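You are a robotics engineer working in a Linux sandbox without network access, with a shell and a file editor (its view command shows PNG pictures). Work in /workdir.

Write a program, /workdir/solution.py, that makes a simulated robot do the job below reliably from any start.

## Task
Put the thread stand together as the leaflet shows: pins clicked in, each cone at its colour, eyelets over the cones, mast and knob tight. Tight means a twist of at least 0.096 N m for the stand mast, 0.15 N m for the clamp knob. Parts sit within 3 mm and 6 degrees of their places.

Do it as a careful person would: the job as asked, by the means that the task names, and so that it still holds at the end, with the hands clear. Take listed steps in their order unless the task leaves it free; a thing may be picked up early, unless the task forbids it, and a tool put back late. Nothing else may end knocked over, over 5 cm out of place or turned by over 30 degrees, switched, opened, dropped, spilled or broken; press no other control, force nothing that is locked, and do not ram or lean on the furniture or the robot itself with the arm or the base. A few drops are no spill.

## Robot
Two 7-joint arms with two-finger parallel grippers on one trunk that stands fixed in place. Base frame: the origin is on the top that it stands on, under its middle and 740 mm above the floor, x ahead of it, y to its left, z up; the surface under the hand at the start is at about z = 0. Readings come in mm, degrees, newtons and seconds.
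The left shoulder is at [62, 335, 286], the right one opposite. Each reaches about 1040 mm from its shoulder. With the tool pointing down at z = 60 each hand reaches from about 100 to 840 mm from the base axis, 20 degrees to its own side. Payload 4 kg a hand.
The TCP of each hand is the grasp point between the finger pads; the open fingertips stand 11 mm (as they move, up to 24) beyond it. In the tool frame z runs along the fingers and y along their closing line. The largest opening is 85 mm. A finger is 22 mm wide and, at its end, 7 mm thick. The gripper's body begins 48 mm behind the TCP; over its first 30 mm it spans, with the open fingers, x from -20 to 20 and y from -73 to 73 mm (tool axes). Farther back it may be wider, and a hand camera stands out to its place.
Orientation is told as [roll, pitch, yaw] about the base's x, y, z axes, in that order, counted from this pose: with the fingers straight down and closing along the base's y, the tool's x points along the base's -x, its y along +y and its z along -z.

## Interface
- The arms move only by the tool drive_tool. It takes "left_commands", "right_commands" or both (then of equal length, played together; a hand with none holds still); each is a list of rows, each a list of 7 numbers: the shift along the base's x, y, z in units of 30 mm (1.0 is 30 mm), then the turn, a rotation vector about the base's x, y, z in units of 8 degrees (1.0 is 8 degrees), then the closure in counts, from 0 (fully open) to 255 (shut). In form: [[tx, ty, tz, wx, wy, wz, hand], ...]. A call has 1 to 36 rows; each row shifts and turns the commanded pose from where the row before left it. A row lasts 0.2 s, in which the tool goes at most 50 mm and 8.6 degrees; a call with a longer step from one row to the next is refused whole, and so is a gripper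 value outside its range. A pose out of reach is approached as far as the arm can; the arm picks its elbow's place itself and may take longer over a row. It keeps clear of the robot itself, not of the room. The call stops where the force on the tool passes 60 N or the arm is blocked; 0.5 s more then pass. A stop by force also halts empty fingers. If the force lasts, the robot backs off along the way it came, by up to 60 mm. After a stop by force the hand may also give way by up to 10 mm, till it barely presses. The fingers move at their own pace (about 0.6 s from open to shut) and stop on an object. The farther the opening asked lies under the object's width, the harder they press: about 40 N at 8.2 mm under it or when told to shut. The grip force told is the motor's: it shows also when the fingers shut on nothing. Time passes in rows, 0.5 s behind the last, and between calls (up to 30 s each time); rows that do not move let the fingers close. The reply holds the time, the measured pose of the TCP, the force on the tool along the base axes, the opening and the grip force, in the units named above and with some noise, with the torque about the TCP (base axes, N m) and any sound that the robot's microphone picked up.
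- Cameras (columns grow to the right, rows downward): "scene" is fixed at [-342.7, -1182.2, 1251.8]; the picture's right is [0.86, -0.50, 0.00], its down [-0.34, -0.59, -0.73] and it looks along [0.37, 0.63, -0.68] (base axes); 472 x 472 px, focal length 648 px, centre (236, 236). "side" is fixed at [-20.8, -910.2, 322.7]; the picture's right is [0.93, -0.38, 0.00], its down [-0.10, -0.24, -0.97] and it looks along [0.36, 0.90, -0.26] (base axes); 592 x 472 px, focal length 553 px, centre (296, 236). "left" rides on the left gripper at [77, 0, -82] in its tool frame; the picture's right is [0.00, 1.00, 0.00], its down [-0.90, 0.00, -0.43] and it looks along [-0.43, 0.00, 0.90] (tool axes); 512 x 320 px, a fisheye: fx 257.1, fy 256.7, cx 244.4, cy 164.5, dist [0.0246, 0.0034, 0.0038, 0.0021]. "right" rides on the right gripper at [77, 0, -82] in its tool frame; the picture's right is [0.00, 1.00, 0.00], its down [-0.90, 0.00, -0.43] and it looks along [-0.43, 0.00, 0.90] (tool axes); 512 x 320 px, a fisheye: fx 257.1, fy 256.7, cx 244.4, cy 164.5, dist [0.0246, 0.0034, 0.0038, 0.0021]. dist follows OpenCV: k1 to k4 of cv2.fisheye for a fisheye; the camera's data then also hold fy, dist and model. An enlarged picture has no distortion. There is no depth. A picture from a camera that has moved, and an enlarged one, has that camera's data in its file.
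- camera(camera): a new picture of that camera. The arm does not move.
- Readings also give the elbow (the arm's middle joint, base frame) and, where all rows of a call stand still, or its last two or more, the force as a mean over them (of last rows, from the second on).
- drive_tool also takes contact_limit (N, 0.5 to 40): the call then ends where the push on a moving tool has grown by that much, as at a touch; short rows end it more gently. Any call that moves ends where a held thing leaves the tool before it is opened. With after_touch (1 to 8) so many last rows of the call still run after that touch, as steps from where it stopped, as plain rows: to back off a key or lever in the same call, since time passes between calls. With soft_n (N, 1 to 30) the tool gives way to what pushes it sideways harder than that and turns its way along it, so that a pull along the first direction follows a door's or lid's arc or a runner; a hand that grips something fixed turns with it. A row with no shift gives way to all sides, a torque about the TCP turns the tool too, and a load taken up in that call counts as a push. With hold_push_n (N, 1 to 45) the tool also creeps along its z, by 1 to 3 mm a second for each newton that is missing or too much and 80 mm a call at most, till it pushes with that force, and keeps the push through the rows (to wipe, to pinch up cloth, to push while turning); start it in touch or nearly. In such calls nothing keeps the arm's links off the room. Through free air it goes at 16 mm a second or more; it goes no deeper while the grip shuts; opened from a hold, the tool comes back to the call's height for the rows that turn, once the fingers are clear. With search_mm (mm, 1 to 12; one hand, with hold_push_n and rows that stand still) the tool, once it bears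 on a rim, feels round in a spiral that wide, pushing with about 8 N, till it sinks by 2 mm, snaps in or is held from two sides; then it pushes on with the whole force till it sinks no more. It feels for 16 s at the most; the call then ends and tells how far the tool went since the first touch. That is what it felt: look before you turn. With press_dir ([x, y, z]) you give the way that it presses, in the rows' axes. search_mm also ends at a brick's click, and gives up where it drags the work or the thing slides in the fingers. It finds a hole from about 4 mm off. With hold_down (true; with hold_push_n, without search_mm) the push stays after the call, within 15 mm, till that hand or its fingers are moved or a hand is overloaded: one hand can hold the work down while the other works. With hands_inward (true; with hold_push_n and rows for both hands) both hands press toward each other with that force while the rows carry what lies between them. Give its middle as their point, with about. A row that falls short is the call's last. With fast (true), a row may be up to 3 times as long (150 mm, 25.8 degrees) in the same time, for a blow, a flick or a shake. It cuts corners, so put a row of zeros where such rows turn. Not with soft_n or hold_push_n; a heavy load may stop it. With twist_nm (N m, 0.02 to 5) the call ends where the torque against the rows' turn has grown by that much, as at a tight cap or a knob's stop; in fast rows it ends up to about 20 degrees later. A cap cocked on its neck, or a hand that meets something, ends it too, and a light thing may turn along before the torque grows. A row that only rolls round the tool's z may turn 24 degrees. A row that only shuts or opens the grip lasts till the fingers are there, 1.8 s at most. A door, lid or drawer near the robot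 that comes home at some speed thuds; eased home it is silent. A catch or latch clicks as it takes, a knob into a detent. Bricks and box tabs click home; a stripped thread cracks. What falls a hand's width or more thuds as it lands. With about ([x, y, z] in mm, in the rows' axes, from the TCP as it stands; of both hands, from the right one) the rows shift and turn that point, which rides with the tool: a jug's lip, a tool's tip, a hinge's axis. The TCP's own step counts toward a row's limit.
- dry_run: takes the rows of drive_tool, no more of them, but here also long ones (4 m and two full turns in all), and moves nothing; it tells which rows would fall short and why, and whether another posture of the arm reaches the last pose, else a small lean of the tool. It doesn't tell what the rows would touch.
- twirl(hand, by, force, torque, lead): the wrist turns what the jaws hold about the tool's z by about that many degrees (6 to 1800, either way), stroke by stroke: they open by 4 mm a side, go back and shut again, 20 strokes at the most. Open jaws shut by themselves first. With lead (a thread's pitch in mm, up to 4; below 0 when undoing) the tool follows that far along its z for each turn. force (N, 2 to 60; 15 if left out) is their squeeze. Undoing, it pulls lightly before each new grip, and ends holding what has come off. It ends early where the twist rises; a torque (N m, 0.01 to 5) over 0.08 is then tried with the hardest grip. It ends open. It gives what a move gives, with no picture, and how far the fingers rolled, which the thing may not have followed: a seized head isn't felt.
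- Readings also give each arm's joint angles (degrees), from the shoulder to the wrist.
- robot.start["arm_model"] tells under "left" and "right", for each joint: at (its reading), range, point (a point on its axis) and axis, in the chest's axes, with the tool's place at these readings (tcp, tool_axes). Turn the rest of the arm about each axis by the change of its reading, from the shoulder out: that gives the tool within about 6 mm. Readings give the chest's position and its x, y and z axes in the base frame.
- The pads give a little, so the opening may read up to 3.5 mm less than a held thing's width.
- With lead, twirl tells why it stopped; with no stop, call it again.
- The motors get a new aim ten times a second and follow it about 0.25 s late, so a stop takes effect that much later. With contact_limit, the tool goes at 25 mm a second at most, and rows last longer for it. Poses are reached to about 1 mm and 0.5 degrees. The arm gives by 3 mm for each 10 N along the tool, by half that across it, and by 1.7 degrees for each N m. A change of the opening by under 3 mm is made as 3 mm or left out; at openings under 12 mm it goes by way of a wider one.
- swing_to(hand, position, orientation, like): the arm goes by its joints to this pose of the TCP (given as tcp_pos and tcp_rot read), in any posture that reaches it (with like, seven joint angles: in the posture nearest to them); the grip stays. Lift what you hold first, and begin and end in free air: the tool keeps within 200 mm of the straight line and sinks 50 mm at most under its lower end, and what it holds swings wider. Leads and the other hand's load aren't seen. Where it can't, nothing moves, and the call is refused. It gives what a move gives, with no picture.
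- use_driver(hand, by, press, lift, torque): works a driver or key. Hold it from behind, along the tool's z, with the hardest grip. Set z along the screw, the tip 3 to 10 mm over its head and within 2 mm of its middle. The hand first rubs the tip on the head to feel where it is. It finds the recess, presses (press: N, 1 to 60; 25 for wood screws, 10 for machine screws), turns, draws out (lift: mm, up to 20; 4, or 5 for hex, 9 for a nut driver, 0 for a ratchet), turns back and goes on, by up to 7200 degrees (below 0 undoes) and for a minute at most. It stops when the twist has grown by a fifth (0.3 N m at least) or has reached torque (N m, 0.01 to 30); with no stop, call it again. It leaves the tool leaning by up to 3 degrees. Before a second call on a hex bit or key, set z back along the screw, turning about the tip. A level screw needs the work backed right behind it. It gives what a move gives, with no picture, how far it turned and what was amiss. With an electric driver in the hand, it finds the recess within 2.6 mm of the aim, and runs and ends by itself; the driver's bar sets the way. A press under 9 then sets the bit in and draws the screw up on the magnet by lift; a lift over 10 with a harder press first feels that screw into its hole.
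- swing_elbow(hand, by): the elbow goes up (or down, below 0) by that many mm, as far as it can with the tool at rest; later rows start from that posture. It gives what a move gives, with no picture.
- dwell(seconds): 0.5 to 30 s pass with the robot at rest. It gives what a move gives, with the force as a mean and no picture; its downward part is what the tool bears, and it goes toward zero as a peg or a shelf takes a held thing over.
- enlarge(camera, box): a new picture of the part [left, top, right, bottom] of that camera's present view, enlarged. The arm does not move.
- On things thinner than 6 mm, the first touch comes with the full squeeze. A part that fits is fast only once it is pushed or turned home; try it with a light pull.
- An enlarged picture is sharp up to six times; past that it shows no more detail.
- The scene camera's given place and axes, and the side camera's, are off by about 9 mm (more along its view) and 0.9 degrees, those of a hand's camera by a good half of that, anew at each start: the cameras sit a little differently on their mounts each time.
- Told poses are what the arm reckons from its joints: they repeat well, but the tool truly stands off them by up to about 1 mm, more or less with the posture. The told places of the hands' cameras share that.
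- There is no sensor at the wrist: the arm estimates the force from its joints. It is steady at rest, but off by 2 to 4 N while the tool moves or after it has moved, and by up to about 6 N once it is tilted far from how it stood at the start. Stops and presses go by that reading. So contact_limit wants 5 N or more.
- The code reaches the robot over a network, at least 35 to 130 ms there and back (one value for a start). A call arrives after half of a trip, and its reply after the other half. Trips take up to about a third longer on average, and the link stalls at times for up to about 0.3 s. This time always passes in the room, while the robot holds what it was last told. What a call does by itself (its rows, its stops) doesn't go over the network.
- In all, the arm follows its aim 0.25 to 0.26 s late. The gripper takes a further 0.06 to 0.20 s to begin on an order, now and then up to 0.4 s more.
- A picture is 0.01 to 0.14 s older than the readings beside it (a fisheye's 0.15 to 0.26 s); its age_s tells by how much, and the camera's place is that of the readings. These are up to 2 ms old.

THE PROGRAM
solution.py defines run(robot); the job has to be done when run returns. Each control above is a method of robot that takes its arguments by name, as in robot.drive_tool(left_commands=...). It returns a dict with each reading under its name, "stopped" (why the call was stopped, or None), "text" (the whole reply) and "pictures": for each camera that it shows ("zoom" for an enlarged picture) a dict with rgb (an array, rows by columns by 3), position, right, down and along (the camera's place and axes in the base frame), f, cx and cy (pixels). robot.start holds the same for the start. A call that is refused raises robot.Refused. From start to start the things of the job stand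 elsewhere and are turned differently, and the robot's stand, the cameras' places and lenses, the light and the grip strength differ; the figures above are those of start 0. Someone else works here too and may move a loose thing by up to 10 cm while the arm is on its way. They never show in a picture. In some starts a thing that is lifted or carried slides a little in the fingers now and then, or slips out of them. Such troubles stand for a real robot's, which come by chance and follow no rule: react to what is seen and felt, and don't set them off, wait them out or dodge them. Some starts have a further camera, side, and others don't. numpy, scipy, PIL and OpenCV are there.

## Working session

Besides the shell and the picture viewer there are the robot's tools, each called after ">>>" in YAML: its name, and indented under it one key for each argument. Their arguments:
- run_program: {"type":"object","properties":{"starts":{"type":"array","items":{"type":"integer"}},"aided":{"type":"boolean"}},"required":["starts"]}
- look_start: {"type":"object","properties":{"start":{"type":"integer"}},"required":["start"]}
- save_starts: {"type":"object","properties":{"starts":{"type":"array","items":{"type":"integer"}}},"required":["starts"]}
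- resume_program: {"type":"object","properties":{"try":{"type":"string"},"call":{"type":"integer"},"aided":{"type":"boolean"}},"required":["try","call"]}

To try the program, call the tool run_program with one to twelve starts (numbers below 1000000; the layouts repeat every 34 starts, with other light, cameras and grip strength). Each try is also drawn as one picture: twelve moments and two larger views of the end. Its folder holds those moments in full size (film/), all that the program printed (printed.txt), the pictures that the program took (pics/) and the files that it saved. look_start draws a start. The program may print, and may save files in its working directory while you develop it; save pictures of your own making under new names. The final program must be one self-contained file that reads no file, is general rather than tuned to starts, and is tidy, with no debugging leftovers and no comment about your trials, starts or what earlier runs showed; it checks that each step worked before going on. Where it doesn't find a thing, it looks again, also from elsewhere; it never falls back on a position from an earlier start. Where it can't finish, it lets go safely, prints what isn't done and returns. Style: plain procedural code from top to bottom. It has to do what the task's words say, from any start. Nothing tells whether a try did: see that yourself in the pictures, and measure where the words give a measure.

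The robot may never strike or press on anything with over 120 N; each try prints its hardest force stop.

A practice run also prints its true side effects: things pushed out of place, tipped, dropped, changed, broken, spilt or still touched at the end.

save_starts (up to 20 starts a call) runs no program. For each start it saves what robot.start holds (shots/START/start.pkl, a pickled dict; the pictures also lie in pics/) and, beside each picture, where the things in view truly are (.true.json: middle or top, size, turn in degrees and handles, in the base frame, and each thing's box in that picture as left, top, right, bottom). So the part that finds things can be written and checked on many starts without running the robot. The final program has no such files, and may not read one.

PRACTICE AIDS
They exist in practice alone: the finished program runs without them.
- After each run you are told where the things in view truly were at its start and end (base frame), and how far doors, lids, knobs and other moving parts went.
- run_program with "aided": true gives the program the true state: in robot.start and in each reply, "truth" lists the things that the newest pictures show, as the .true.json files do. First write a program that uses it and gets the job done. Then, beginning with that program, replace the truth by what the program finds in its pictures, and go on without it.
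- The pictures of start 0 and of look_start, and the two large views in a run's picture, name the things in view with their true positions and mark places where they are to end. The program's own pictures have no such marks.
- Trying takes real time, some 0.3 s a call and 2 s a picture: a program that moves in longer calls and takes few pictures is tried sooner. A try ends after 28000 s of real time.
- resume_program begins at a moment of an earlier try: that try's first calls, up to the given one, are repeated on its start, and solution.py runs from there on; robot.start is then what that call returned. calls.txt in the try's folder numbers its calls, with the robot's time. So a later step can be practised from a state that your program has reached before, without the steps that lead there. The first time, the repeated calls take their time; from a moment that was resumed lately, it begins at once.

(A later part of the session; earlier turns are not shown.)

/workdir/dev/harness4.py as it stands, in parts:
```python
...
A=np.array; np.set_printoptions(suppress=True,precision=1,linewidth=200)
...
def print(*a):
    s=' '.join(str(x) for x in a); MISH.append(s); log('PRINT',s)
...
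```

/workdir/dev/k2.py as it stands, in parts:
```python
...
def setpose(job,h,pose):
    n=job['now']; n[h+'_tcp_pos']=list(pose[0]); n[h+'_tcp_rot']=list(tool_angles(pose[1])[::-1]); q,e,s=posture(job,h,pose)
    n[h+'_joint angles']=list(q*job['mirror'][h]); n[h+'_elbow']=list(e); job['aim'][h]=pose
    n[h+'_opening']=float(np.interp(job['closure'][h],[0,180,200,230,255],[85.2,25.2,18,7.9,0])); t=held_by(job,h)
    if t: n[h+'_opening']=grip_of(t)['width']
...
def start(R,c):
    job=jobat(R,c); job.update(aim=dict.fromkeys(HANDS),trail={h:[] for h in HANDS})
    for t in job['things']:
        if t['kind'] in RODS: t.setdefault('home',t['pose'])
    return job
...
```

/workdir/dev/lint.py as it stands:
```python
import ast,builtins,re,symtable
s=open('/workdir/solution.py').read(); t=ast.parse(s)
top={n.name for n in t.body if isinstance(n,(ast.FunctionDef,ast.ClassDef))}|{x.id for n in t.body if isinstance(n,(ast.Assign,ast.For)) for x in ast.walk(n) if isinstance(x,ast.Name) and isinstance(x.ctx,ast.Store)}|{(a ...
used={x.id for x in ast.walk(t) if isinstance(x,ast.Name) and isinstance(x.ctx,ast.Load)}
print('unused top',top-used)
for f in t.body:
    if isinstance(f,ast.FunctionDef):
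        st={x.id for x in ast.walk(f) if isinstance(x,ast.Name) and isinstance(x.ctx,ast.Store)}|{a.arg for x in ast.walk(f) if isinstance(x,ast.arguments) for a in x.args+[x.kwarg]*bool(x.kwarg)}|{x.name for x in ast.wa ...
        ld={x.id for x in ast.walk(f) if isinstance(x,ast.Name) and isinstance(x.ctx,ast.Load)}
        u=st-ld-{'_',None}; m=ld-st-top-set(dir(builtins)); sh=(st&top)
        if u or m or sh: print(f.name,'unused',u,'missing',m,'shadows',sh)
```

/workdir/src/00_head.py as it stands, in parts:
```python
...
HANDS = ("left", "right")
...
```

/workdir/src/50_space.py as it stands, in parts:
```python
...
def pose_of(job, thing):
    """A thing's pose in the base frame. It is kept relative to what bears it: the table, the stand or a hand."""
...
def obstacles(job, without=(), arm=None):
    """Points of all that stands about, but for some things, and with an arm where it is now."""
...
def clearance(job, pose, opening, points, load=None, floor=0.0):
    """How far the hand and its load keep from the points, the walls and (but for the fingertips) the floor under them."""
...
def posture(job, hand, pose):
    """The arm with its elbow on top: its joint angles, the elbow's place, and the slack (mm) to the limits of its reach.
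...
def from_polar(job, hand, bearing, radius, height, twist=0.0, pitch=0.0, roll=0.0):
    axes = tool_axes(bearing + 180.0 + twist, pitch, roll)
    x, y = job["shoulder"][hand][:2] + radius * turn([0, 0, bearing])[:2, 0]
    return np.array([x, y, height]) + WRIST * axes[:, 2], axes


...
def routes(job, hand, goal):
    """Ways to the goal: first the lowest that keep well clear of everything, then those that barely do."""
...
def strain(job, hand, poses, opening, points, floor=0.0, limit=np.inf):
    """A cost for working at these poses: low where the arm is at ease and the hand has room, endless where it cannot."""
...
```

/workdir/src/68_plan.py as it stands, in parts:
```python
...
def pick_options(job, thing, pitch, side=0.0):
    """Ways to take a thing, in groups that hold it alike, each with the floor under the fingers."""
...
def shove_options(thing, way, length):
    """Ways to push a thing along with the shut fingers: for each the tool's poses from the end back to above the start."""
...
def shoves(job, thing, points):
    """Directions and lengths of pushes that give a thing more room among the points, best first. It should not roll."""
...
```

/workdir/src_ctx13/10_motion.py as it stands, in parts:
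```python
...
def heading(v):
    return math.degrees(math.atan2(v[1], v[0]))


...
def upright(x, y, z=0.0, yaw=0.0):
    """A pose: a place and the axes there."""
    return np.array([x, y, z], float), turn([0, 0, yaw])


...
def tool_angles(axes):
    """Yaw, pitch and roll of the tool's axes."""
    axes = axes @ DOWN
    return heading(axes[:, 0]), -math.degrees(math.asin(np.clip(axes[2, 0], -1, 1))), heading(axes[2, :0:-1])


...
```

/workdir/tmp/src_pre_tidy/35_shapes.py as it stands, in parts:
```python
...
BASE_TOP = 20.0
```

```bash
cd /workdir && cat src/80_steps.py
```

```text
# The steps of the job

def choose(job, parts, seat):
    """Which part to take next, with which hand and in which ways, and whether it goes to the seat or to a better spot first.

    A part that was dropped may be in the way, so it has the first turn; on the base it has to go before any other."""
    parts = [thing for thing in parts if thing["on"] in ("table", "rack")]
    parts = [thing for thing in parts if thing["on"] == "table" and on_base(job, thing)] or parts
    choices = [(400.0 * (not thing.get("taken")) + 250.0 * (goal is None), thing, goal)
               for thing in parts for goal in (seat, None)]
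    least, best = np.inf, (next((thing for thing in parts if thing["on"] == "table"), None), None, None, None, None)
    for extra, thing, goal in sorted(choices, key=lambda choice: choice[0]):
        cost, hand, picking, placing = plan(job, thing, goal, least - extra)
        if hand:
            least, best = cost + extra, (thing, hand, picking, placing, goal)
    return best


def take_up(job, hand, thing, picking, placing):
    ease_arm(job, hand)
    make_room(job, hand, picking + placing)
    pick(job, hand, thing, picking)


def make_way(job, thing):
    """Make room round a thing that no hand can take: set a part next to it elsewhere, or else push the thing itself away."""
    solid = cKDTree(solid_of(job, thing))
    parts = [(solid.query(solid_of(job, part))[0].min(), part) for part in job["things"]
             if part is not thing and part["on"] == "table" and part["kind"].split()[-1] in GRIPS]
    for _, part in sorted((entry for entry in parts if entry[0] < 45.0), key=lambda entry: entry[0]):
        _, hand, picking, placing = plan(job, part, None)
        if hand:
            take_up(job, hand, part, picking, placing)
            put_down(job, hand)
            return
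    shove(job, thing)


def take_part(job, kind, seat):
    """Get a part of a kind into a hand so that it can go to its seat, if need be by way of a better spot on the table.

    Whatever has been lost is sought first. Gives that part, or the one that turns out to be at the seat already."""
    for _ in range(6):
        parts = [thing for thing in job["things"] if thing["kind"] == kind and thing["on"] != "stand"]
        for thing in job["things"]:
            wanted = thing["kind"] == kind
            if wanted and thing["on"] in HANDS and plan_place(job, thing["on"], thing, thing["pose"], seat)[0]:
                thing["seat"] = seat
                return thing
            if thing["on"] in HANDS:
                put_down(job, thing["on"])
            if thing["on"] is None and (thing["pose"] is not None or wanted and all(part["on"] is None for part in parts)):
                find_again(job, thing)
        if part_at(job, kind, seat):
            return part_at(job, kind, seat)
        thing, hand, picking, placing, goal = choose(job, parts, seat)
        if thing is None:
            raise Mishap(f"no hand can take the {kind}")
        if hand is None:
            make_way(job, thing)
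            continue
        take_up(job, hand, thing, picking, placing)
        if goal is None:
            put_down(job, hand)
    raise Mishap(f"the {kind} cannot be brought to its seat")


def fetch(job, kind, seat):
    """Start a part of a kind into its seat. Gives the hand that still holds it (None if it was there before) and the part."""
    thing = take_part(job, kind, seat)
    if thing["on"] == "stand":
        return None, thing
    hand = thing["on"]
    entry = bring_over(job, hand, thing, seat)
    job["heard"] = ""
    (thread_pad if kind == "pad" else thread_on)(job, hand, thing, entry)
    return hand, thing


def push_home(job, hand, lowest):
    """Press down in short pushes till a click is heard, the push is hard, or the tool is at its lowest. Tells of the click."""
    for _ in range(24):
        if "snap" in job["heard"] or job["now"][hand + "_force"][2] > 50.0 or tool_pose(job, hand)[0][2] < lowest:
            break
        nudge(job, hand, -3.0 * UP, step=1.0, contact_limit=30.0)
    if "snap" in job["heard"]:
        nudge(job, hand, -1.5 * UP, step=1.0, contact_limit=30.0)
    return "snap" in job["heard"]


def point_at_pin(job, seat, rise):
    """Bring shut fingertips over the pin at a seat. Gives the hand, its pose there and its pose higher up."""
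    top = out_of(job["base"]["pose"], np.r_[seat[:2], PIN_TOP + fingertip(0.0)])
    options = [[(top + height * UP, tool_axes(yaw)) for height in (rise, 80.0)] for yaw in np.arange(0.0, 360.0, 15.0)]
    return reach_in(job, empty_hands(job), options, 0.0, seated(job, seat), job["base"])


def click_pin(job, seat):
    """Push a pin in as it is held; if it does not click so, press on its top with the shut fingertips."""
    hand, pin = fetch(job, "pin", seat)
    if hand:
        pin["fast"] = push_home(job, hand, 55.0)
        let_go(job, hand, pin, seat)
    if pin.get("fast"):
        return
    hand, poses = point_at_pin(job, seat, 9.0)
    job["heard"] = ""
    clicked = push_home(job, hand, poses[0][0][2] - 14.0)
    above_home = tool_pose(job, hand)[0][2] - poses[0][0][2] + 9.0
    lead(job, hand, [poses[-1]], step=15.0)
    pin["fast"] = clicked or abs(above_home) < 1.5
    if not pin["fast"] and above_home < 0.0:
        pin.update(pose=pose_of(job, pin), on=None)
    if not pin["fast"]:
        raise Mishap("the pin does not click in")


def tap_pad(job, seat):
    """A pad that was lost at its pin may be perched on the tip. A light tap levels it, and it slides down."""
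    for pad in job["things"]:
        if pad["on"] is None and pad.pop("at tip", False):
            hand, poses = point_at_pin(job, seat, 28.0)
            nudge(job, hand, -27.0 * UP, step=2.0, still=2, contact_limit=5.0)
            lead(job, hand, [poses[-1]], step=15.0)


def stack_part(job, kind, seat):
    """Lower a pad, an insert or a cone along its pin, which may lean a little, and see that it has come to its seat."""
    tap_pad(job, seat)
    hand, thing = fetch(job, kind, seat)
    if not hand:
        return
    foot = out_of(job["base"]["pose"], seat + shortfall(thing, thing["pose"], seat) * UP)
    share = np.interp(foot[2], [0.0, PIN_TOP], [0.7, 0.0])
    way = (foot - out_of(aimed_pose(job, hand), thing["pose"][0])) * [share, share, 1.0]
    thing.update(on="stand", pose=upright(*seat))
    with contextlib.suppress(Mishap):
        nudge(job, hand, way, step=5.0, still=1, contact_limit=6.0)
        let_go(job, hand, thing, seat)
    confirm(job, hand, thing)


def hold_screw(job, kind, seat):
    """Have a screwed part on its thread and a hand squarely round it, if need be anew. Gives the hand and the part."""
    hand, thing = fetch(job, kind, seat)
    grip, resting = grip_of(thing), seat + SCREWS[kind]["thread"] * UP
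    if hand:
        nudge(job, hand, -6.0 * UP, step=1.0, contact_limit=6.0)
        slid = thing["pose"][0][2] - (grip["contact"] - grip["depth"] + fingertip(grip["width"]))
        if abs(level_pitch(thing["pose"])) < 2.0 and abs(slid) < 4.0:
            thing.update(on="stand", pose=upright(*resting))
            return hand, thing
        let_go(job, hand, thing, resting)
    if not thing.get("fast"):
        thing["pose"] = upright(*resting)
    options = [way[:2] for way in pick_options(job, thing, 0.0)[0][1]]
    hand, _ = reach_in(job, HANDS, options, grip["open"], seated(job, seat), job["base"])
    if not close_on(job, hand, thing):
        thing.update(pose=pose_of(job, thing), on=None)
        raise Mishap(f"the {kind} is not on its thread")
    return hand, thing


def twirl(job, hand, thing, by):
    screw = SCREWS[thing["kind"]]
    torque = screw["torque"] * (1.0 if by > 0 else 2.0)
    reply = call(job, "twirl", hand=hand, by=by, force=20, torque=torque, lead=math.copysign(screw["lead"], by))
    job["aim"][hand], job["closure"][hand] = None, closure_for(reply[hand + "_opening"])
    thing["turned"] = thing.get("turned", 0.0) + math.copysign(reply["fingers rolled"], by)
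    return reply["stopped"] or ""


def screw_tight(job, hand, thing):
    """Turn a part till the twist has risen to its torque, and try again if that comes before the end of its thread.

    After a short first turn the open hand winds back each time, so that its strokes keep off the wrist's end stop."""
    screw, early = SCREWS[thing["kind"]], 0
    for by in [100] + 7 * [900]:
        stopped = twirl(job, hand, thing, by)
        early += "torque" in stopped
        if "torque" in stopped and (thing["turned"] > 330.0 * screw["thread"] / screw["lead"] or early == 3):
            thing["fast"] = True
            return
        if stopped and "torque" not in stopped:
            break
        roll_wrist(job, hand, -75.0)
    raise Mishap(f"the {thing['kind']} does not get tight")


def screw_mast(job, seat):
    hand, mast = hold_screw(job, "mast", seat)
    screw_tight(job, hand, mast)
    let_go(job, hand, mast, seat)


def measure_bar(job, hand, bar):
    """How far the guide bar is turned from its place over the cones, in degrees."""
    look_at(job, hand, job["base"], 6.0, 0.3)
    askew = heading(confirm(job, hand, bar)[1][:, 0])
    bar["pose"] = upright(*bar["pose"][0], askew)
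    return askew


def lay_bar(job, seat):
    hand, bar = fetch(job, "bar", seat)
    if hand:
        above = pose_of(job, bar)[0][2] - out_of(job["base"]["pose"], seat)[2]
        nudge(job, hand, -(above + 1.0) * UP, step=2.0, contact_limit=6.0)
        let_go(job, hand, bar, seat)
        measure_bar(job, hand, bar)


def fork_options(bar):
    """Ways to straddle an end of the guide bar with the fingers: for each the tool's pose at the bar and drawn back."""
    options = []
    for end, pitch in itertools.product((-1, 1), (-50.0, -45.0, -55.0, -40.0, -60.0)):
        axes = bar[1] @ tool_axes(90.0 + 90.0 * end, pitch)
        pose = (out_of(bar, np.array([80.0 * end, -41.9, -7.0])) - axes @ [11.0, 0.0, fingertip(FORK)], axes)
        options.append([pose, shifted(pose, 45.0 * UP - 20.0 * axes[:, 2])])
    return options


def clamp_bar(job, seat):
    """Tighten the knob while the other hand keeps the guide bar from turning with it, and see that the bar is square."""
    hand, knob = hold_screw(job, "knob", seat)
    bar, helper = part_at(job, "bar", seat), other(hand)
    job["shunned"][hand].append(tool_pose(job, hand))
    _, poses = reach_in(job, [helper], fork_options(pose_of(job, bar)), FORK + 24.0, seated(job, seat), job["base"])
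    job["shunned"][hand].pop()
    set_opening(job, helper, FORK)
    if knob.get("fast"):
        twirl(job, hand, knob, -90)
    was, bar["pose"] = pose_of(job, bar), upright(*bar["pose"][0], bar.get("allowance", 0.0))
    poses = [joined(pose_of(job, bar), relative(was, pose)) for pose in poses]
    lead(job, helper, poses[:1], step=2.0, still=2, contact_limit=8.0)
    screw_tight(job, hand, knob)
    set_opening(job, helper, FORK + 24.0)
    lead(job, helper, poses[1:], step=10.0)
    let_go(job, hand, knob, seat)
    make_room(job, hand, [tool_pose(job, hand)])
    askew = measure_bar(job, hand, bar)
    bar["allowance"] = float(np.clip(bar.get("allowance", 0.0) - askew, -4.0, 4.0))
    bar["tries"] = bar.get("tries", 0) + 1
    if abs(askew) > 0.7 + 0.4 * bar["tries"]:
        raise Mishap(f"the guide bar is {askew:.1f} degrees askew")


def steps(job):
    """The leaflet's steps in their order: what each is called, what does it and with which arguments."""
    marks = list(zip(job["colours"], SEATS))
    work = [(f"the pin at the {colour} mark", click_pin, [np.array([x, 0, 5.0])]) for colour, x in marks]
    for kind, z in (("pad", BASE_TOP), ("insert", 29.0)):
        work += [(f"the {kind} at the {colour} mark", stack_part, [kind, np.array([x, 0, z])]) for colour, x in marks]
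    work += [(f"the {colour} cone", stack_part, [colour + " cone", np.array([x, 0, 29.0])]) for colour, x in marks]
    for name, action, z in (("mast", screw_mast, BASE_TOP), ("guide bar", lay_bar, 220.0), ("knob", clamp_bar, 230.0)):
        work.append(("the " + name, action, [np.array([0, 56.0, z])]))
    return work


def new_job(robot):
    start = robot.start
    kinds = ["base", "leaflet", "rack", "bar", *(colour + " cone" for colour in COLOURS)]
    kinds += 4 * ["pad"] + 4 * ["insert"] + ["knob"] + 4 * ["pin"] + ["mast"]
    things = [{"kind": kind, "on": None, "pose": None} for kind in kinds]
    job = {"robot": robot, "now": start, "heard": "", "things": things, "base": things[0], "edges": [], "walls": [],
           "aim": dict.fromkeys(HANDS), "closure": dict.fromkeys(HANDS, 0.0), "shunned": {hand: [] for hand in HANDS},
           "trail": {hand: [] for hand in HANDS}, "blocked": [], "overviews": 0,
           "shoulder": {}, "mirror": {}, "lens": {}, "mount": {hand: np.zeros(6) for hand in HANDS}}
    for hand in HANDS:
        points = start["arm_model"][hand]["point"]
        job["shoulder"][hand] = np.array([*points[0][:2], points[1][2]]) + start["chest position"]
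        job["mirror"][hand] = np.where(np.arange(7) % 2, 1.0, -np.sign(start["arm_model"][hand]["axis"][0][2]))
        take_picture(job, hand)
    return job


def loosen_grips(job):
    """Open fingers that carry nothing but are still shut, so that they take nothing along."""
    for hand in HANDS:
        if not held_by(job, hand) and (job["now"][hand + "_gripper_force"] > 1.0 or job["now"][hand + "_opening"] < 20.0):
            set_opening(job, hand, min(85.0, job["now"][hand + "_opening"] + 20.0))


def attempt(job, name, action, arguments, tries=8):
    """Do a step, and go on from where it stands when something goes wrong. Tells whether it is done."""
    job.update(shunned={hand: [] for hand in HANDS}, blocked=[])
    for _ in range(tries):
        try:
            loosen_grips(job)
            action(job, *arguments)
            return True
        except Mishap as mishap:
            print(f"{name}: {mishap}")
    return False


def park(job, hand):
    """Put down whatever is still held and take the hand well clear."""
    if held_by(job, hand):
        put_down(job, hand)
    home = from_polar(job, hand, 0.0, 290.0, 780.0)
    make_room(job, hand, [home])
    travel(job, hand, home)


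def run(robot):
    job = new_job(robot)
    raise_hands(job)
    if not any(attempt(job, "the first look", survey, [variant], 1) for variant in range(3)):
        print("not done: any of it, for the parts were not found")
        return
    work = steps(job)
    while work and attempt(job, *work[0]):
        work.pop(0)
    for hand in HANDS:
        attempt(job, "clearing the hands", park, [hand], 3)
    if work:
        print("not done:", ", ".join(name for name, _, _ in work))
```

```bash
cd /workdir && cat src/60_search.py; sed -n 1,120p src/45_table.py
```

```text
# Looking

def raise_hands(job):
    """Lift both hands, untwist the wrists and bring each in front of its own column."""
    for hand in HANDS:
        place, axes = tool_pose(job, hand)
        drive(job, hand, [(np.r_[place[:2], max(place[2], 430.0)], axes)])
    for hand in HANDS:
        place, axes = aimed_pose(job, hand)
        roll = (job["now"][hand + "_joint angles"] * job["mirror"][hand])[6]
        drive(job, hand, [(place, turn([0, 0, roll * k / 4]) @ axes) for k in (1, 2, 3)])
        drive(job, hand, arcs(job, hand, [polar(job, hand, aimed_pose(job, hand)), np.array([0.0, 300.0, 780.0, 0, 0, 0])]))


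def empty_hands(job):
    """The hands that hold nothing, with their fingers set to open wide on the next move."""
    hands = [hand for hand in HANDS if not held_by(job, hand)]
    job["closure"].update(dict.fromkeys(hands, 0.0))
    return hands


def overview(job, variant):
    """Pictures of the whole table from high above; each variant is taken from other places."""
    swing, twist = ((0.0, 0.0), (-14.0, 65.0), (-28.0, -65.0))[variant % 3]
    pictures = []
    for hand in empty_hands(job):
        ease_arm(job, hand)
        outward = np.sign(job["shoulder"][hand][1])
        poses = [from_polar(job, hand, outward * (bearing + swing), radius, 735.0, twist, pitch if variant % 3 == 0 else 0.0)
                 for bearing, radius, pitch in ((0, 300, 0), (0, 435, 20), (-28, 462, 20), (-55, 352, 0))]
        if variant % 3:
            poses = [from_polar(job, hand, outward * 25.0, 290.0, 700.0, twist)] + poses
        behind = from_polar(job, hand, -outward * 145.0, 290.0, 500.0)
        if job["edges"] and all(normal @ behind[0] < level for normal, level in job["edges"]):
            poses.append(behind)
        make_room(job, hand, poses)
        for pose in poses:
            if clearance(job, pose, 85.0, obstacles(job)) > 20.0:
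                with contextlib.suppress(Mishap):
                    travel(job, hand, pose)
                    pictures.append(take_picture(job, hand))
    return pictures


def take_stock(job, view, things, least=0.55):
    """Seek the things in a view of the table. Those that are found stand on the table from then on."""
    for thing in things:
        thing["on"] = None
    for thing in things:
        pose, sure = spot(job, view, thing["kind"], obstacles(job))
        if sure > least:
            thing.update(pose=pose, on="table")


def find_edges(job, view):
    """Note the table's edges as outward normals and distances.

    There may be walls beyond the far ones, but for the side that the leaflet is read from."""
    wood = cv2.morphologyEx((layer(view, "wood", 0) > 0.7).astype(np.uint8), cv2.MORPH_OPEN, np.ones((7, 7), np.uint8))
    _, labels, sizes, _ = cv2.connectedComponentsWithStats(wood)
    top = view["grid"][labels == 1 + sizes[1:, cv2.CC_STAT_AREA].argmax()]
    slant = cv2.minAreaRect(top[:, :2].astype(np.float32))[2]
    job["edges"] = []
    for normal, along, _ in (turn([0, 0, slant + 90 * k]).T for k in range(4)):
        strips = np.round(top @ along / 20.0)
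        job["edges"].append((normal, np.median([(top[strips == strip] @ normal).max() for strip in np.unique(strips)])))
    fronts = [[-1.0, 0.0, 0.0]] + [-thing["pose"][1][:, 1] for thing in job["things"] if thing["kind"] == "leaflet" and thing["on"]]
    job["walls"] = [(normal, level + 10.0) for normal, level in job["edges"] if level > 300.0 and max(fronts @ normal) < 0.8]


def calibrate(job, hand):
    """Look at the base from many sides, near and far, to learn how this hand's camera sits."""
    base, pictures = job["base"], []
    middle, along = out_of(base["pose"], np.array([0, 14, 20.0])), base["pose"][1][:, 0]
    bearing = heading(middle - job["shoulder"][hand])
    views = []
    for offset, twist, distance, pitch in ((0, 0, 300, 0), (70, -80, 260, 0), (-70, -80, 160, 0), (0, 0, 150, 0),
                                           (0, 0, 200, -22), (70, 80, 160, 0), (-70, 80, 260, 0), (0, 0, 280, 15)):
        aim, axes = middle + offset * along, tool_axes(bearing + 180.0 + twist, pitch)
        pose = (aim - distance * axes[:, 2], axes)
        if posture(job, hand, pose)[2] > 0.0 and clearance(job, pose, 85.0, obstacles(job)) > 30.0:
            views.append((aim, pose))
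    if len(views) < 3:
        raise Mishap(f"the {hand} hand cannot get a good look at the base")
    make_room(job, hand, [pose for _, pose in views])
    for aim, pose in views:
        travel(job, hand, pose)
        pictures.append(take_picture(job, hand, aim + np.outer([-60, 60], along), 70))
    pose = base["pose"]
    for count in (1, 3, len(pictures)):
        pose, miss = fit_mount(job, hand, pictures[:count], pose)
    if miss > 1.5:
        raise Mishap(f"the {hand} camera's pictures of the base do not agree")
    base["pose"] = pose


def mark_colours(view, base):
    """The colours of the base's marks, in the order of its seats."""
    marks = [out_of(base, box_points([x - 8, -38.5, BASE_TOP], [x + 8, -38.5, BASE_TOP], 4.0)) for x in SEATS]
    cells = [(mark - view["grid"][0, 0]) / CELL for mark in marks]
    return max(itertools.permutations(COLOURS), key=lambda colours: sum(
        sample(layer(view, colour, BASE_TOP), mark[None, :, 1::-1]).mean() for colour, mark in zip(colours, cells)))


def survey(job, variant):
    """Calibrate both cameras and find everything on the table."""
    pictures = overview(job, variant)
    fixtures = [thing for thing in job["things"] if thing["kind"] in ("base", "leaflet", "rack")]
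    view = table_view(job, pictures, *TABLE_REACH)
    find_edges(job, view)
    take_stock(job, view, fixtures, 0.1)
    if job["base"]["on"] is None:
        raise Mishap("the base is not to be seen")
    for hand in HANDS[::-1]:
        calibrate(job, hand)
    view = table_view(job, pictures, *TABLE_REACH)
    find_edges(job, view)
    take_stock(job, view, [thing for thing in job["things"] if thing["kind"] not in ("pin", "mast")])
    if any(thing["on"] is None for thing in fixtures):
        raise Mishap("the base, the rack or the leaflet is not to be seen")
    job["colours"] = mark_colours(view, job["base"]["pose"])
    racked = [thing for thing in job["things"] if thing["kind"] in ("pin", "mast")]
    for thing, x in zip(racked, (*RACK_PINS, RACK_MAST)):
        home = joined(fixtures[2]["pose"], upright(x, 0, 6))
        thing.update(pose=home, home=home, on="rack")


def look_round(job, point, reach):
    """Pictures of what is within some reach of a point, from up to three sides."""
    points, tours, pictures = obstacles(job), [], []
    for hand in empty_hands(job):
        bearing, tour = heading(point - job["shoulder"][hand]), []
        for twist in (-95.0, 0.0, 95.0):
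            turns = [turn([0, 0, bearing]) @ turn([0, -lean, 0]) @ tool_axes(180.0 + twist) for lean in (0, -15, 15, -30, 30)]
            options = [[(point + axes @ [aside, 0.0, -distance], axes)]
                       for axes in turns for distance, aside in ((215, 50), (305, 60), (255, 0))]
            tour.append(easiest(job, hand, options, 85.0, points, limit=100.0))
        tours.append((sum(cost for _, cost in tour), hand, [poses[0] for poses, _ in tour if poses]))
    for _, hand, poses in sorted(tours, key=lambda tour: tour[0]):
        for pose in poses if len(pictures) < 2 else []:
            with contextlib.suppress(Mishap):
                ease_arm(job, hand)
                make_room(job, hand, poses)
                travel(job, hand, pose)
                pictures.append(take_picture(job, hand, point, reach))
    return pictures


def seen_in_place(job, thing):
    """Whether a missing thing is at its seat, perched on the pin there, or still in the rack. If so, that is noted."""
    shape, seat, guesses = SHAPES[thing["kind"]], thing.get("seat"), []
    if seat is not None and not part_at(job, thing["kind"], seat):
        guesses.append((joined(job["base"]["pose"], upright(*seat)), "stand"))
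        if grip_of(thing)["entry"] == PIN_TOP:
            guesses.append((joined(job["base"]["pose"], upright(*seat[:2], PIN_TOP)), "table"))
    if "home" in thing:
        guesses.append((thing["home"], "rack"))
    for pose, on in guesses:
        pictures = look_round(job, middle_of(shape, pose), 25.0 + shape["size"] / 2.0)
        screens = screens_for(job, {"pose": pose, "on": "rack" if on == "rack" else None})
        found, share = (fit_in_rack(job, pictures, shape, pose, screens) if on == "rack"
                        else fit_freely(job, pictures, shape, pose, 5.0, screens))
        near = math.dist(found[0][:2], pose[0][:2]) < 3.5 and -6.0 < found[0][2] - pose[0][2] < 10.0
        if share > (0.45 if on == "rack" else 0.55) and (near or on == "table"):
            thing.update(pose=upright(*seat) if on == "stand" else found, on=on)
            return True
    return False


def spot_lost(job, pictures, low, high, kind, tried=()):
    """Where a lost thing is on a stretch of the table, away from the poses that were tried, and how sure that is.

    Known things that it could be taken for are left out of the pictures. A cone's colour is only met on the leaflet."""
    known = [thing for thing in job["things"] if thing["on"] not in (None, *HANDS) and thing is not job["base"]
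             and ("cone" not in kind or thing["kind"] == "leaflet")]
    taken = np.vstack(trunk_parts(job) + [out_of(pose, SHAPES[kind]["solid"]) for pose in tried])
    return spot(job, table_view(job, pictures, low, high, known), kind, taken, kind != "base")


def seek_near(job, thing, point):
    """Seek a thing round a point, and again more closely where it seems to lie. Gives its pose there and how sure that is.

    A place at which it was found before, but could not be taken, counts for less."""
    kind, shape, found = thing["kind"], SHAPES[thing["kind"]], (None, 0.0)
    point = np.r_[point[:2], BASE_TOP]
    for reach in np.array([150.0, 50.0]) + shape["size"] / 2.0:
        pictures = look_round(job, point, reach)
        if not pictures:
            break
        rivals = [spot_lost(job, pictures, point - reach, point + reach, kind)]
        if found[0]:
            pose, share = fit_freely(job, pictures, shape, found[0], 5.0, screens_for(job, dict(thing, pose=found[0])))
            rivals.append((pose, min((found[1] + share) / 2.0, share) * (not in_base(job, shape, pose))))
        found = max(rivals, key=lambda entry: entry[1])
        if found[1] < 0.15:
            break
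        point = middle_of(shape, found[0])
        if found[1] > 0.85 and found[0][1][2, 2] > 0.999:
            break
    return found[0], found[1] * 0.75 ** sum(np.linalg.norm(point - place) < 15.0 for place in thing.get("finds", []))


def find_again(job, thing):
    """Seek a thing that is not where it was: round its last place first, then all over the table from new places."""
    kind, shape = thing["kind"], SHAPES[thing["kind"]]
    finds = [(None, 0.0) if thing["pose"] is None else seek_near(job, thing, middle_of(shape, thing["pose"]))]
    if finds[0][1] < 0.7 and thing["pose"] is not None and seen_in_place(job, thing):
        return
    for _ in range(2):
        if max(sure for _, sure in finds) > FOUND:
            break
        job["overviews"] += 1
        pictures, tried = overview(job, job["overviews"]), [pose for pose, sure in finds if sure > 0.15]
        for _ in range(2):
            pose, sure = spot_lost(job, pictures, *TABLE_REACH, kind, tried)
            if sure < 0.2 or finds[-1][1] > FOUND:
                break
            finds.append(seek_near(job, thing, middle_of(shape, pose)))
            tried.append(pose)
    pose, sure = max(finds, key=lambda entry: entry[1])
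    if sure < 0.15:
        raise Mishap(f"the {kind} is not to be found")
    thing.update(pose=pose, on="table", finds=thing.get("finds", []) + [middle_of(shape, pose)])


def look_at(job, hand, thing, width, least):
    """Fit a resting thing in an enlarged picture. It counts as lost if too little of it is there."""
    shape, screens = SHAPES[thing["kind"]], screens_for(job, thing)
    picture = take_picture(job, hand, out_of(thing["pose"], shape["solid"]), width + 4.0)
    pose, share = fit_on_table(job, [picture], shape, thing["pose"], width, screens)
    if share < least:
        thing["on"] = None
        raise Mishap(f"the {thing['kind']} is not where it was")
    if thing is job["base"] and share > 0.7:
        pose, _ = refine_pose(job, [picture], shape, pose, np.eye(6)[[0, 1, 2, 5]], screens, 1.5)
    thing["pose"] = pose


def find_ring(job, hand, centre, radius, width):
    """The middle of a level ring-shaped edge near a point, or None."""
    picture = take_picture(job, hand, centre, radius + width + 8.0)
    pose, share = fit_on_table(job, [picture], {"edges": circle([0, 0, 0], radius, 40), "round": True}, upright(*centre), width)
    return pose[0] if share > 0.6 else None


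def confirm(job, hand, thing):
    """Check that a thing is at its seat. Gives its pose as seen, in the stand's frame."""
    shape, pose = SHAPES[thing["kind"]], pose_of(job, thing)
    picture = take_picture(job, hand, out_of(pose, shape["solid"]), 12.0)
    droops = (0.0, 8.5) if thing["kind"] == "bar" else (0.0,)
    guesses = [joined(pose, (droop * np.array([0.0, 0.12, 0.14]), turn([droop, 0, 0]))) for droop in droops]
    fits = [fit_freely(job, [picture], shape, guess, 3.0, screens_for(job, thing)) for guess in guesses]
    seen, share = max(fits, key=lambda entry: entry[1])
    if share < 0.5:
        thing.update(pose=pose, on=None)
        raise Mishap(f"the {thing['kind']} is not to be seen at its seat")
    return relative(job["base"]["pose"], seen)


# Finding things on the table

def ramp(values, start, end):
    return np.clip((values - start) / (end - start), 0.0, 1.0)


def tints(picture):
    """Per pixel, compared with the wooden top: how much redder, bluer and brighter it is, as logarithms."""
    logs = np.log(cv2.GaussianBlur(picture["rgb"].astype(np.float32), (0, 0), 0.8) + 6.0)
    redder, bluer, brighter = logs[..., 0] - logs[..., 1], logs[..., 2] - logs[..., 1], logs[..., 1]
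    wood = np.abs(redder - bluer - np.percentile(redder - bluer, 90)) < 0.15
    redder, bluer, brighter = (v - np.median(v[wood]) for v in (redder, bluer, brighter))
    wood = ((np.abs(redder) < 0.08) & (np.abs(bluer) < 0.08) & (brighter > -0.9)).astype(np.float32)
    total, weight = (cv2.GaussianBlur(cv2.resize(v, None, fx=0.125, fy=0.125, interpolation=cv2.INTER_AREA), (0, 0), 4.0)
                     for v in (wood * brighter, wood))
    return redder, bluer, brighter - cv2.resize(total / (weight + 1e-4), wood.shape[::-1])


def materials(picture):
    """For each kind of surface, how much each pixel looks like it."""
    redder, bluer, brighter = tints(picture)
    maps = {"red": ramp(redder, 0.3, 0.55), "green": ramp(-redder, 0.25, 0.4) * ramp(bluer, 0.25, 0.1),
            "yellow": ramp(-bluer, 0.2, 0.35) * ramp(redder, -0.25, -0.1), "blue": ramp(bluer, 0.45, 0.6)}
    shine = np.ones((1 + 2 * int(0.025 * picture["f"]),) * 2, np.uint8)
    maps = {colour: cv2.morphologyEx(values, cv2.MORPH_CLOSE, shine) for colour, values in maps.items()}
    maps["coloured"] = np.max(list(maps.values()), axis=0)
    maps["grey"] = np.maximum(ramp(bluer - redder, 0.1, 0.28), ramp(brighter, -0.8, -1.2)) * (1.0 - maps["coloured"])
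    maps["white"] = maps["grey"] * ramp(brighter, -0.35, -0.1)
    maps["dark"] = maps["grey"] * ramp(brighter, -0.15, -0.35)
    maps["wood"] = 1.0 - np.maximum(maps["grey"], maps["coloured"])
    darker = cv2.morphologyEx(brighter, cv2.MORPH_BLACKHAT, np.ones((int(0.18 * picture["f"]),) * 2, np.uint8))
    maps["shaded"] = maps["grey"] * ramp(darker, 0.04, 0.14)
    maps["bare"] = maps["wood"] + maps["white"]
    maps["rack"] = maps["wood"] * ramp(redder - bluer - 0.3 * brighter, 0.05, 0.16)
    return maps


def blank(mask, camera, points, margin, whole=False):
    """Blank out some points in a camera's mask with a margin in mm: each by itself, or all that lies between them."""
    points = points[(points - camera["place"]) @ camera["axes"][:, 2] > 10.0]
    radii = margin * camera["focus"][0] / np.linalg.norm(points - camera["place"], axis=1)
    spots = np.c_[project(camera, points), radii].clip(-9000, 9000).round().astype(np.int32)
    for u, v, radius in spots.tolist():
        cv2.circle(mask, (u, v), radius, 0.0, -1)
    if whole and len(spots):
        cv2.fillConvexPoly(mask, cv2.convexHull(spots[:, :2].copy()), 0.0)


def table_view(job, pictures, low, high, known=None):
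    """What the pictures show of a stretch of the table, to be laid onto a grid.

    The fingers are left out. So are, if given, some known things, and then also the robot and what is beyond the table."""
    x, y = np.meshgrid(np.arange(low[0], high[0], CELL), np.arange(low[1], high[1], CELL), indexing="ij")
    sights = []
    for picture in pictures:
        camera, clear = camera_of(picture, job["mount"][picture["hand"]]), np.ones(picture["rgb"].shape[:2], np.float32)
        fingers = np.vstack([box_points(*box, 4.0) for box in gripper_boxes(picture["opening"])])
        blank(clear, camera, out_of(picture["tool"], fingers), 3.5)
        if known is not None:
            for thing in known:
                blank(clear, camera, solid_of(job, thing), 6.0, whole=thing["kind"] != "bar")
            for part in trunk_parts(job):
                blank(clear, camera, part, 10.0, whole=True)
            for normal, level in job["edges"]:
                beyond = box_points([level + 8.0, -900, 0], [level + 56.0, 900, 0], 16.0)
                blank(clear, camera, beyond @ turn([0, 0, heading(normal)]).T, 14.0)
        clear[[0, -1]] = clear[:, [0, -1]] = 0.0
        sights.append({"camera": camera, "clear": clear, "maps": materials(picture)})
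    return {"pictures": pictures, "grid": np.stack([x, y, 0.0 * x], axis=-1), "sights": sights, "layers": {}}


def layer(view, material, height):
    """Over the grid: how far the pictures agree on the material at that height. One sight of wood shows it is empty."""
    if (material, height) not in view["layers"]:
        seen = []
        for sight in view["sights"]:
            maps = [sight["maps"][material], sight["maps"]["wood"], np.ones_like(sight["clear"])]
            pixels = project(sight["camera"], view["grid"] + height * UP)
            seen.append(sample(np.dstack(maps) * sight["clear"][..., None], pixels))
        like, wood, count = np.sum(seen, axis=0).transpose(2, 0, 1)
        if material in ("wood", "bare"):
            share = np.max(seen, axis=0)[..., 0]
        else:
            share = like / (0.7 * like + (0.7 if material == "rack" else 2.0) * np.abs(wood - like * (material == "rack"))
                            + 0.3 * count + 0.2)
        view["layers"][material, height] = share
    return view["layers"][material, height]


def match(view, patches, yaw):
    """Over the grid: how well a shape's patches of material are met with the shape resting there."""
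    rows, columns = view["grid"].shape[:2]
    score = np.ones((rows, columns), np.float32)
    for material, points in patches:
        total = np.zeros_like(score)
        for x, y, z in points @ turn([0, 0, yaw]).T:
            i, j = round(x / CELL), round(y / CELL)
            if abs(i) < rows and abs(j) < columns:
                moved = layer(view, material, 4 * round(z / 4))[max(i, 0):rows + min(i, 0), max(j, 0):columns + min(j, 0)]
                total[max(-i, 0):rows - max(i, 0), max(-j, 0):columns - max(j, 0)] += moved
        score *= 0.05 + total / len(points)
    return score ** (1.0 / len(patches))


def stance(shape, tilt, floor):
    """A shape's pose when it rests at a tilt with its middle over the origin, and the patches that it shows then."""
    if tilt == 0 and floor == 0:
        return upright(0, 0), shape["patches"]
    solid = shape["solid"] @ turn([0, tilt, 0]).T
    low, high = solid.min(axis=0), solid.max(axis=0)
    pose = (np.r_[-(low + high)[:2] / 2.0, floor - low[2]], turn([0, tilt, 0]))
    x, y = (high - low)[:2] / 2.0 + 9.0
    border = frame_edges([[-x, -y, floor], [x, -y, floor], [x, y, floor], [-x, y, floor]], 20)[:, :3]
    patches = [("shaded" if floor and material == "white" else material, out_of(pose, points))
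               for material, points in shape.get("fallen", shape["patches"])]
    return pose, [patch for patch in patches if patch[0] != "wood"] + [("bare", border)]
```

```bash
cd /workdir && ./build.sh && python3 dev/lint.py; awk 'length>130 {print FILENAME": "FNR}' src/*.py; cat build.sh; cat > dev/k3.py <<'EOF'
exec(open('/workdir/dev/k2.py').read().rsplit("if __name__=='__main__':",1)[0])
job=start('037_start107',87); L=[t for t in job['things'] if t['on'] is None]
for t,p in zip(L,[(187,-336),(-91,32)]): t.update(on='table',pose=upright(*p))
job['walls']=[w for w in job['walls'] if w[0][1]<.5]
print(job['shoulder'], job['walls'])
for t in job['things']: print(t['kind'],t['on'],pose_of(job,t)[0].round(),round(heading(pose_of(job,t)[1][:,0])))
pad=L[0]; pts=obstacles(job,[pad])
res=[]
for hand in HANDS:
  for side in (0,30,-30):
    for pitch in np.arange(-70,71,5.):
        for floor,group in pick_options(job,pad,pitch,side):
            for way in group:
                sl=[posture(job,hand,p)[2] for p in way]; cl=[clearance(job,p,74,pts) for p in way]
                if min(cl)>1 and min(sl)>-25: res.append((hand,side,pitch,round(tool_angles(way[0][1])[0]),A(sl).round(),A(cl).round()))
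for r in res: print(*r)
EOF
python3 dev/k3.py 2>&1 | head -90
```

```text
2149 solution.py
unused top {'run'}
upright unused set() missing set() shadows {'x', 'y'}
base_edges unused set() missing set() shadows {'x', 'y'}
bar_edges unused set() missing set() shadows {'x'}
thread_cone unused set() missing set() shadows {'colour'}
materials unused set() missing set() shadows {'colour'}
table_view unused set() missing set() shadows {'x', 'y'}
match unused set() missing set() shadows {'x', 'y'}
stance unused set() missing set() shadows {'x', 'y'}
from_polar unused set() missing set() shadows {'x', 'y'}
mark_colours unused set() missing set() shadows {'x', 'colour'}
survey unused set() missing set() shadows {'x'}
steps unused set() missing set() shadows {'x', 'colour'}
new_job unused set() missing set() shadows {'colour'}
src/60_search.py: 69
#!/bin/bash
# build.sh [dev extra files...]: without arguments the final program
cd /workdir; cat src/*.py "$@" > solution.py; python3 -m py_compile solution.py && wc -l solution.py
{'left': array([ 59.9, 329.9, 285.6]), 'right': array([  59.9, -330.1,  285.6])} [(array([-0.01, -1.  ,  0.  ]), np.float64(454.5197799235903)), (array([ 1.  , -0.01,  0.  ]), np.float64(945.5676273628146))]
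base table [383.  19.   0.] -179
leaflet table [ 460. -186.    0.] 179
rack table [ 240. -146.    0.] 180
bar table [ 450. -141.    0.] 180
red cone table [838. -96.   0.] 0
green cone table [ 633. -133.    0.] 0
yellow cone table [652.  14.   0.] 0
blue cone table [720. -97.   0.] 0
pad table [250. 149.   0.] 0
pad table [159. 246.   0.] 0
pad table [ 187. -336.    0.] 0
pad table [-91.  32.   0.] 0
insert table [473. 184.   0.] 0
insert table [722. 221.   0.] 0
insert table [501. 120.   0.] 0
insert table [758.  12.   0.] 0
knob table [ 71. -83.   0.] 0
pin rack [ 240. -146.    6.] 180
pin rack [ 195. -146.    6.] 180
pin rack [ 150. -145.    6.] 180
pin rack [ 105. -145.    6.] 180
mast rack [  45. -145.    6.] 180
left 0 -5.0 60 [14.  1. 11.  4. -5.] [3. 3. 3. 3. 3.]
left 0 -5.0 75 [ 10.  -3.   7.  -1. -10.] [2. 2. 2. 2. 2.]
left 0 -5.0 90 [  7.  -5.   5.  -3. -12.] [6. 6. 6. 4. 1.]
left 0 -5.0 105 [  7.  -6.   4.  -4. -13.] [6. 3. 5. 5. 1.]
left 0 0.0 60 [35. 22. 32. 27. 21.] [7. 7. 7. 7. 8.]
left 0 0.0 75 [35. 22. 32. 27. 21.] [6. 6. 6. 6. 6.]
left 0 0.0 90 [35. 22. 32. 27. 21.] [6. 6. 6. 6. 5.]
left 0 5.0 75 [61. 47. 58. 55. 51.] [2. 5. 3. 3. 2.]
left 30 0.0 150 [35. -5. 12.  8.  2. -5.] [ 7. 14.  4.  6. 10. 14.]
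```

```bash
cd /workdir && cat > dev/k3.py <<'EOF'
exec(open('/workdir/dev/k2.py').read().rsplit("if __name__=='__main__':",1)[0])
job=start('037_start107',87); L=[t for t in job['things'] if t['on'] is None]
for t,p in zip(L,[(187,-336),(-91,32)]): t.update(on='table',pose=upright(*p))
job['walls']=[w for w in job['walls'] if w[0][1]<.5]
pad=L[0]; pts=obstacles(job,[pad])
if __name__=='__main__':
  for hand in ['right']:
    for side in (0,30,-30):
      for pitch in np.arange(-70,71,5.):
        gs=pick_options(job,pad,pitch,side)
        if abs(pitch) in (40,45,50): print(side,pitch,len(gs))
        for floor,group in gs:
            for way in group:
                sl=[posture(job,hand,p)[2] for p in way]; cl=[clearance(job,p,74,pts) for p in way]
                if cl[0]>1 and sl[0]>-15: print(hand,side,pitch,round(tool_angles(way[0][1])[0]),A(sl).round(),A(cl).round(),posture(job,hand,way[0])[0].round())
EOF
python3 dev/k3.py 2>&1 | head -90; grep -n "def gripper_boxes" -A14 src/*.py; grep -n "leaflet" src/35_shapes.py
```

```text
0 -50.0 1
0 -45.0 1
right 0 -45.0 -90 [ 6.  8.  3. 25. 49.] [6. 0. 2. 0. 0.] [-60.  51.   0. 142. -39.  34.  12.]
0 -40.0 1
right 0 -40.0 -90 [-14.  -4. -15.   7.  31.] [9. 0. 3. 0. 0.] [-58.  48.   0. 146. -45.  29.  16.]
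0 40.0 1
0 45.0 1
0 50.0 1
30 -50.0 1
30 -45.0 1
right 30 -45.0 -90 [ 6. 85. 21. 40. 61. 85.] [6. 0. 0. 0. 0. 0.] [-60.  51.   0. 142. -39.  34.  12.]
30 -40.0 1
right 30 -40.0 -90 [-14.  66.   2.  21.  42.  66.] [9. 0. 0. 0. 0. 0.] [-58.  48.   0. 146. -45.  29.  16.]
30 40.0 1
30 45.0 1
30 50.0 1
-30 -50.0 1
-30 -45.0 1
right -30 -45.0 -90 [ 6. 62. -9. 12. 36. 62.] [6. 5. 0. 0. 0. 5.] [-60.  51.   0. 142. -39.  34.  12.]
-30 -40.0 1
right -30 -40.0 -90 [-14.  41. -30.  -9.  15.  41.] [ 9. 13.  0.  0.  0. 13.] [-58.  48.   0. 146. -45.  29.  16.]
-30 40.0 1
-30 45.0 1
-30 50.0 1
src/30_fit.py:40:def gripper_boxes(opening):
src/30_fit.py-41-    """The fingers, their links and the body as boxes in the tool's frame."""
src/30_fit.py-42-    half, tip = min(opening, 85.0) / 2.0, fingertip(min(opening, 85.0))
src/30_fit.py-43-    fingers = [([-11, half, tip - 40], [11, half + 13.5, tip]), ([-19, half + 2, -66], [19, half + 34, tip - 40]),
src/30_fit.py-44-               ([-19, 20, -92], [19, 66 + half / 4.5, -62])]
src/30_fit.py-45-    fingers = [box for low, high in fingers for box in ((low, high), ([low[0], -high[1], low[2]], [high[0], -low[1], high[2]]))]
src/30_fit.py-46-    return np.array(fingers + [([-20, -42, -100], [20, 42, -48])], float)
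src/30_fit.py-47-
src/30_fit.py-48-
src/30_fit.py-49-def hidden_by_fingers(picture, points, eye):
src/30_fit.py-50-    points, eye = into(picture["tool"], points), into(picture["tool"], eye)
src/30_fit.py-51-    return np.any([hidden_by_box(low - [1.5, 0.8, 1.5], high + [1.5, 0.8, 1.5], points, eye)
src/30_fit.py-52-                   for low, high in gripper_boxes(picture["opening"])], axis=0)
src/30_fit.py-53-
src/30_fit.py-54-
58:    """Points on the leaflet's easel, given as if it stood upright."""
79:    "leaflet": {"edges": frame_edges([[-219, 2, 3], [219, 2, 3], [219, 153, 255], [-219, 153, 255]], 8),
```

View /workdir/shots/5/pics/000_scene.png

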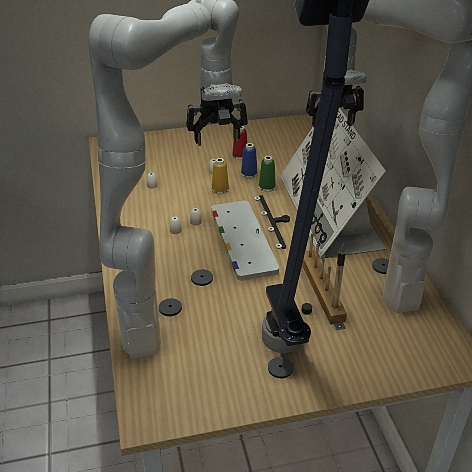

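```bash
cd /workdir && cat > dev/k4.py <<'EOF'
exec(open('/workdir/dev/k3.py').read().rsplit("if __name__=='__main__':",1)[0])
for t in job['things']:
    if t['kind']=='pin': t.update(on='stand',pose=upright(-120,0,5))
setpose(job,'right',from_polar(job,'right',-60,290,780)); 
job['closure']['left']=255; setpose(job,'left',from_polar(job,'left',-30,400,700))
pts=obstacles(job,[pad])
for way,length in shoves(job,pad,pts):
    opts=shove_options(pad,way,length)
    print(round(heading(way)),length)
    for h in HANDS:
        good=[]
        for o in opts:
            c=strain(job,h,o,0.0,pts,BASE_TOP)
            if c<np.inf: good.append((c,o))
        for c,o in sorted(good,key=lambda e:e[0])[:4]:
            print('  ',h,round(c),A(tool_angles(o[0][1])).round(),o[-1][0].round(),[round(clearance(job,p,0.,pts)) for p in o],round(min(posture(job,h,p)[2] for p in o)), next(routes(job,h,o[-1]),None) is not None)
EOF
time python3 dev/k4.py 2>&1 | head -60; sed -n 55,66p src/35_shapes.py; sed -n 79,83p src/35_shapes.py
```

```text
120 60.0
120 90.0
90 60.0
90 90.0
120 120.0


def leaning(points):
    """Points on the leaflet's easel, given as if it stood upright."""
    return points + 0.6 * points[:, 2:] * [0, 1, 0]


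def thread_cone(colour):
    profile = [(27, 0), (27.3, 8), (20.4, 92), (12.4, 98.5), (11.8, 108)]
    patches = [(colour, ring(14, 20)), (colour, ring(12, 50)), (colour, ring(8, 80)), ("wood", ring(38, 0))]
    return turned_part(profile, [(11.8, 108), (7.4, 108)], patches, (0, 95, 80))

    "leaflet": {"edges": frame_edges([[-219, 2, 3], [219, 2, 3], [219, 153, 255], [-219, 153, 255]], 8),
                "solid": np.vstack([leaning(box_points([-219, 0, 0], [219, 0, 255], 10)),
                                    box_points([-215, 20, 4], [215, 200, 4], 15),
                                    box_points([-130, 170, 0], [130, 170, 240], 20)]),
                "patches": [("grey", leaning(box_points([-205, 0, 15], [205, 0, 15], 30))),
real	0m1.637s
user	0m1.715s
sys	0m0.083s
```

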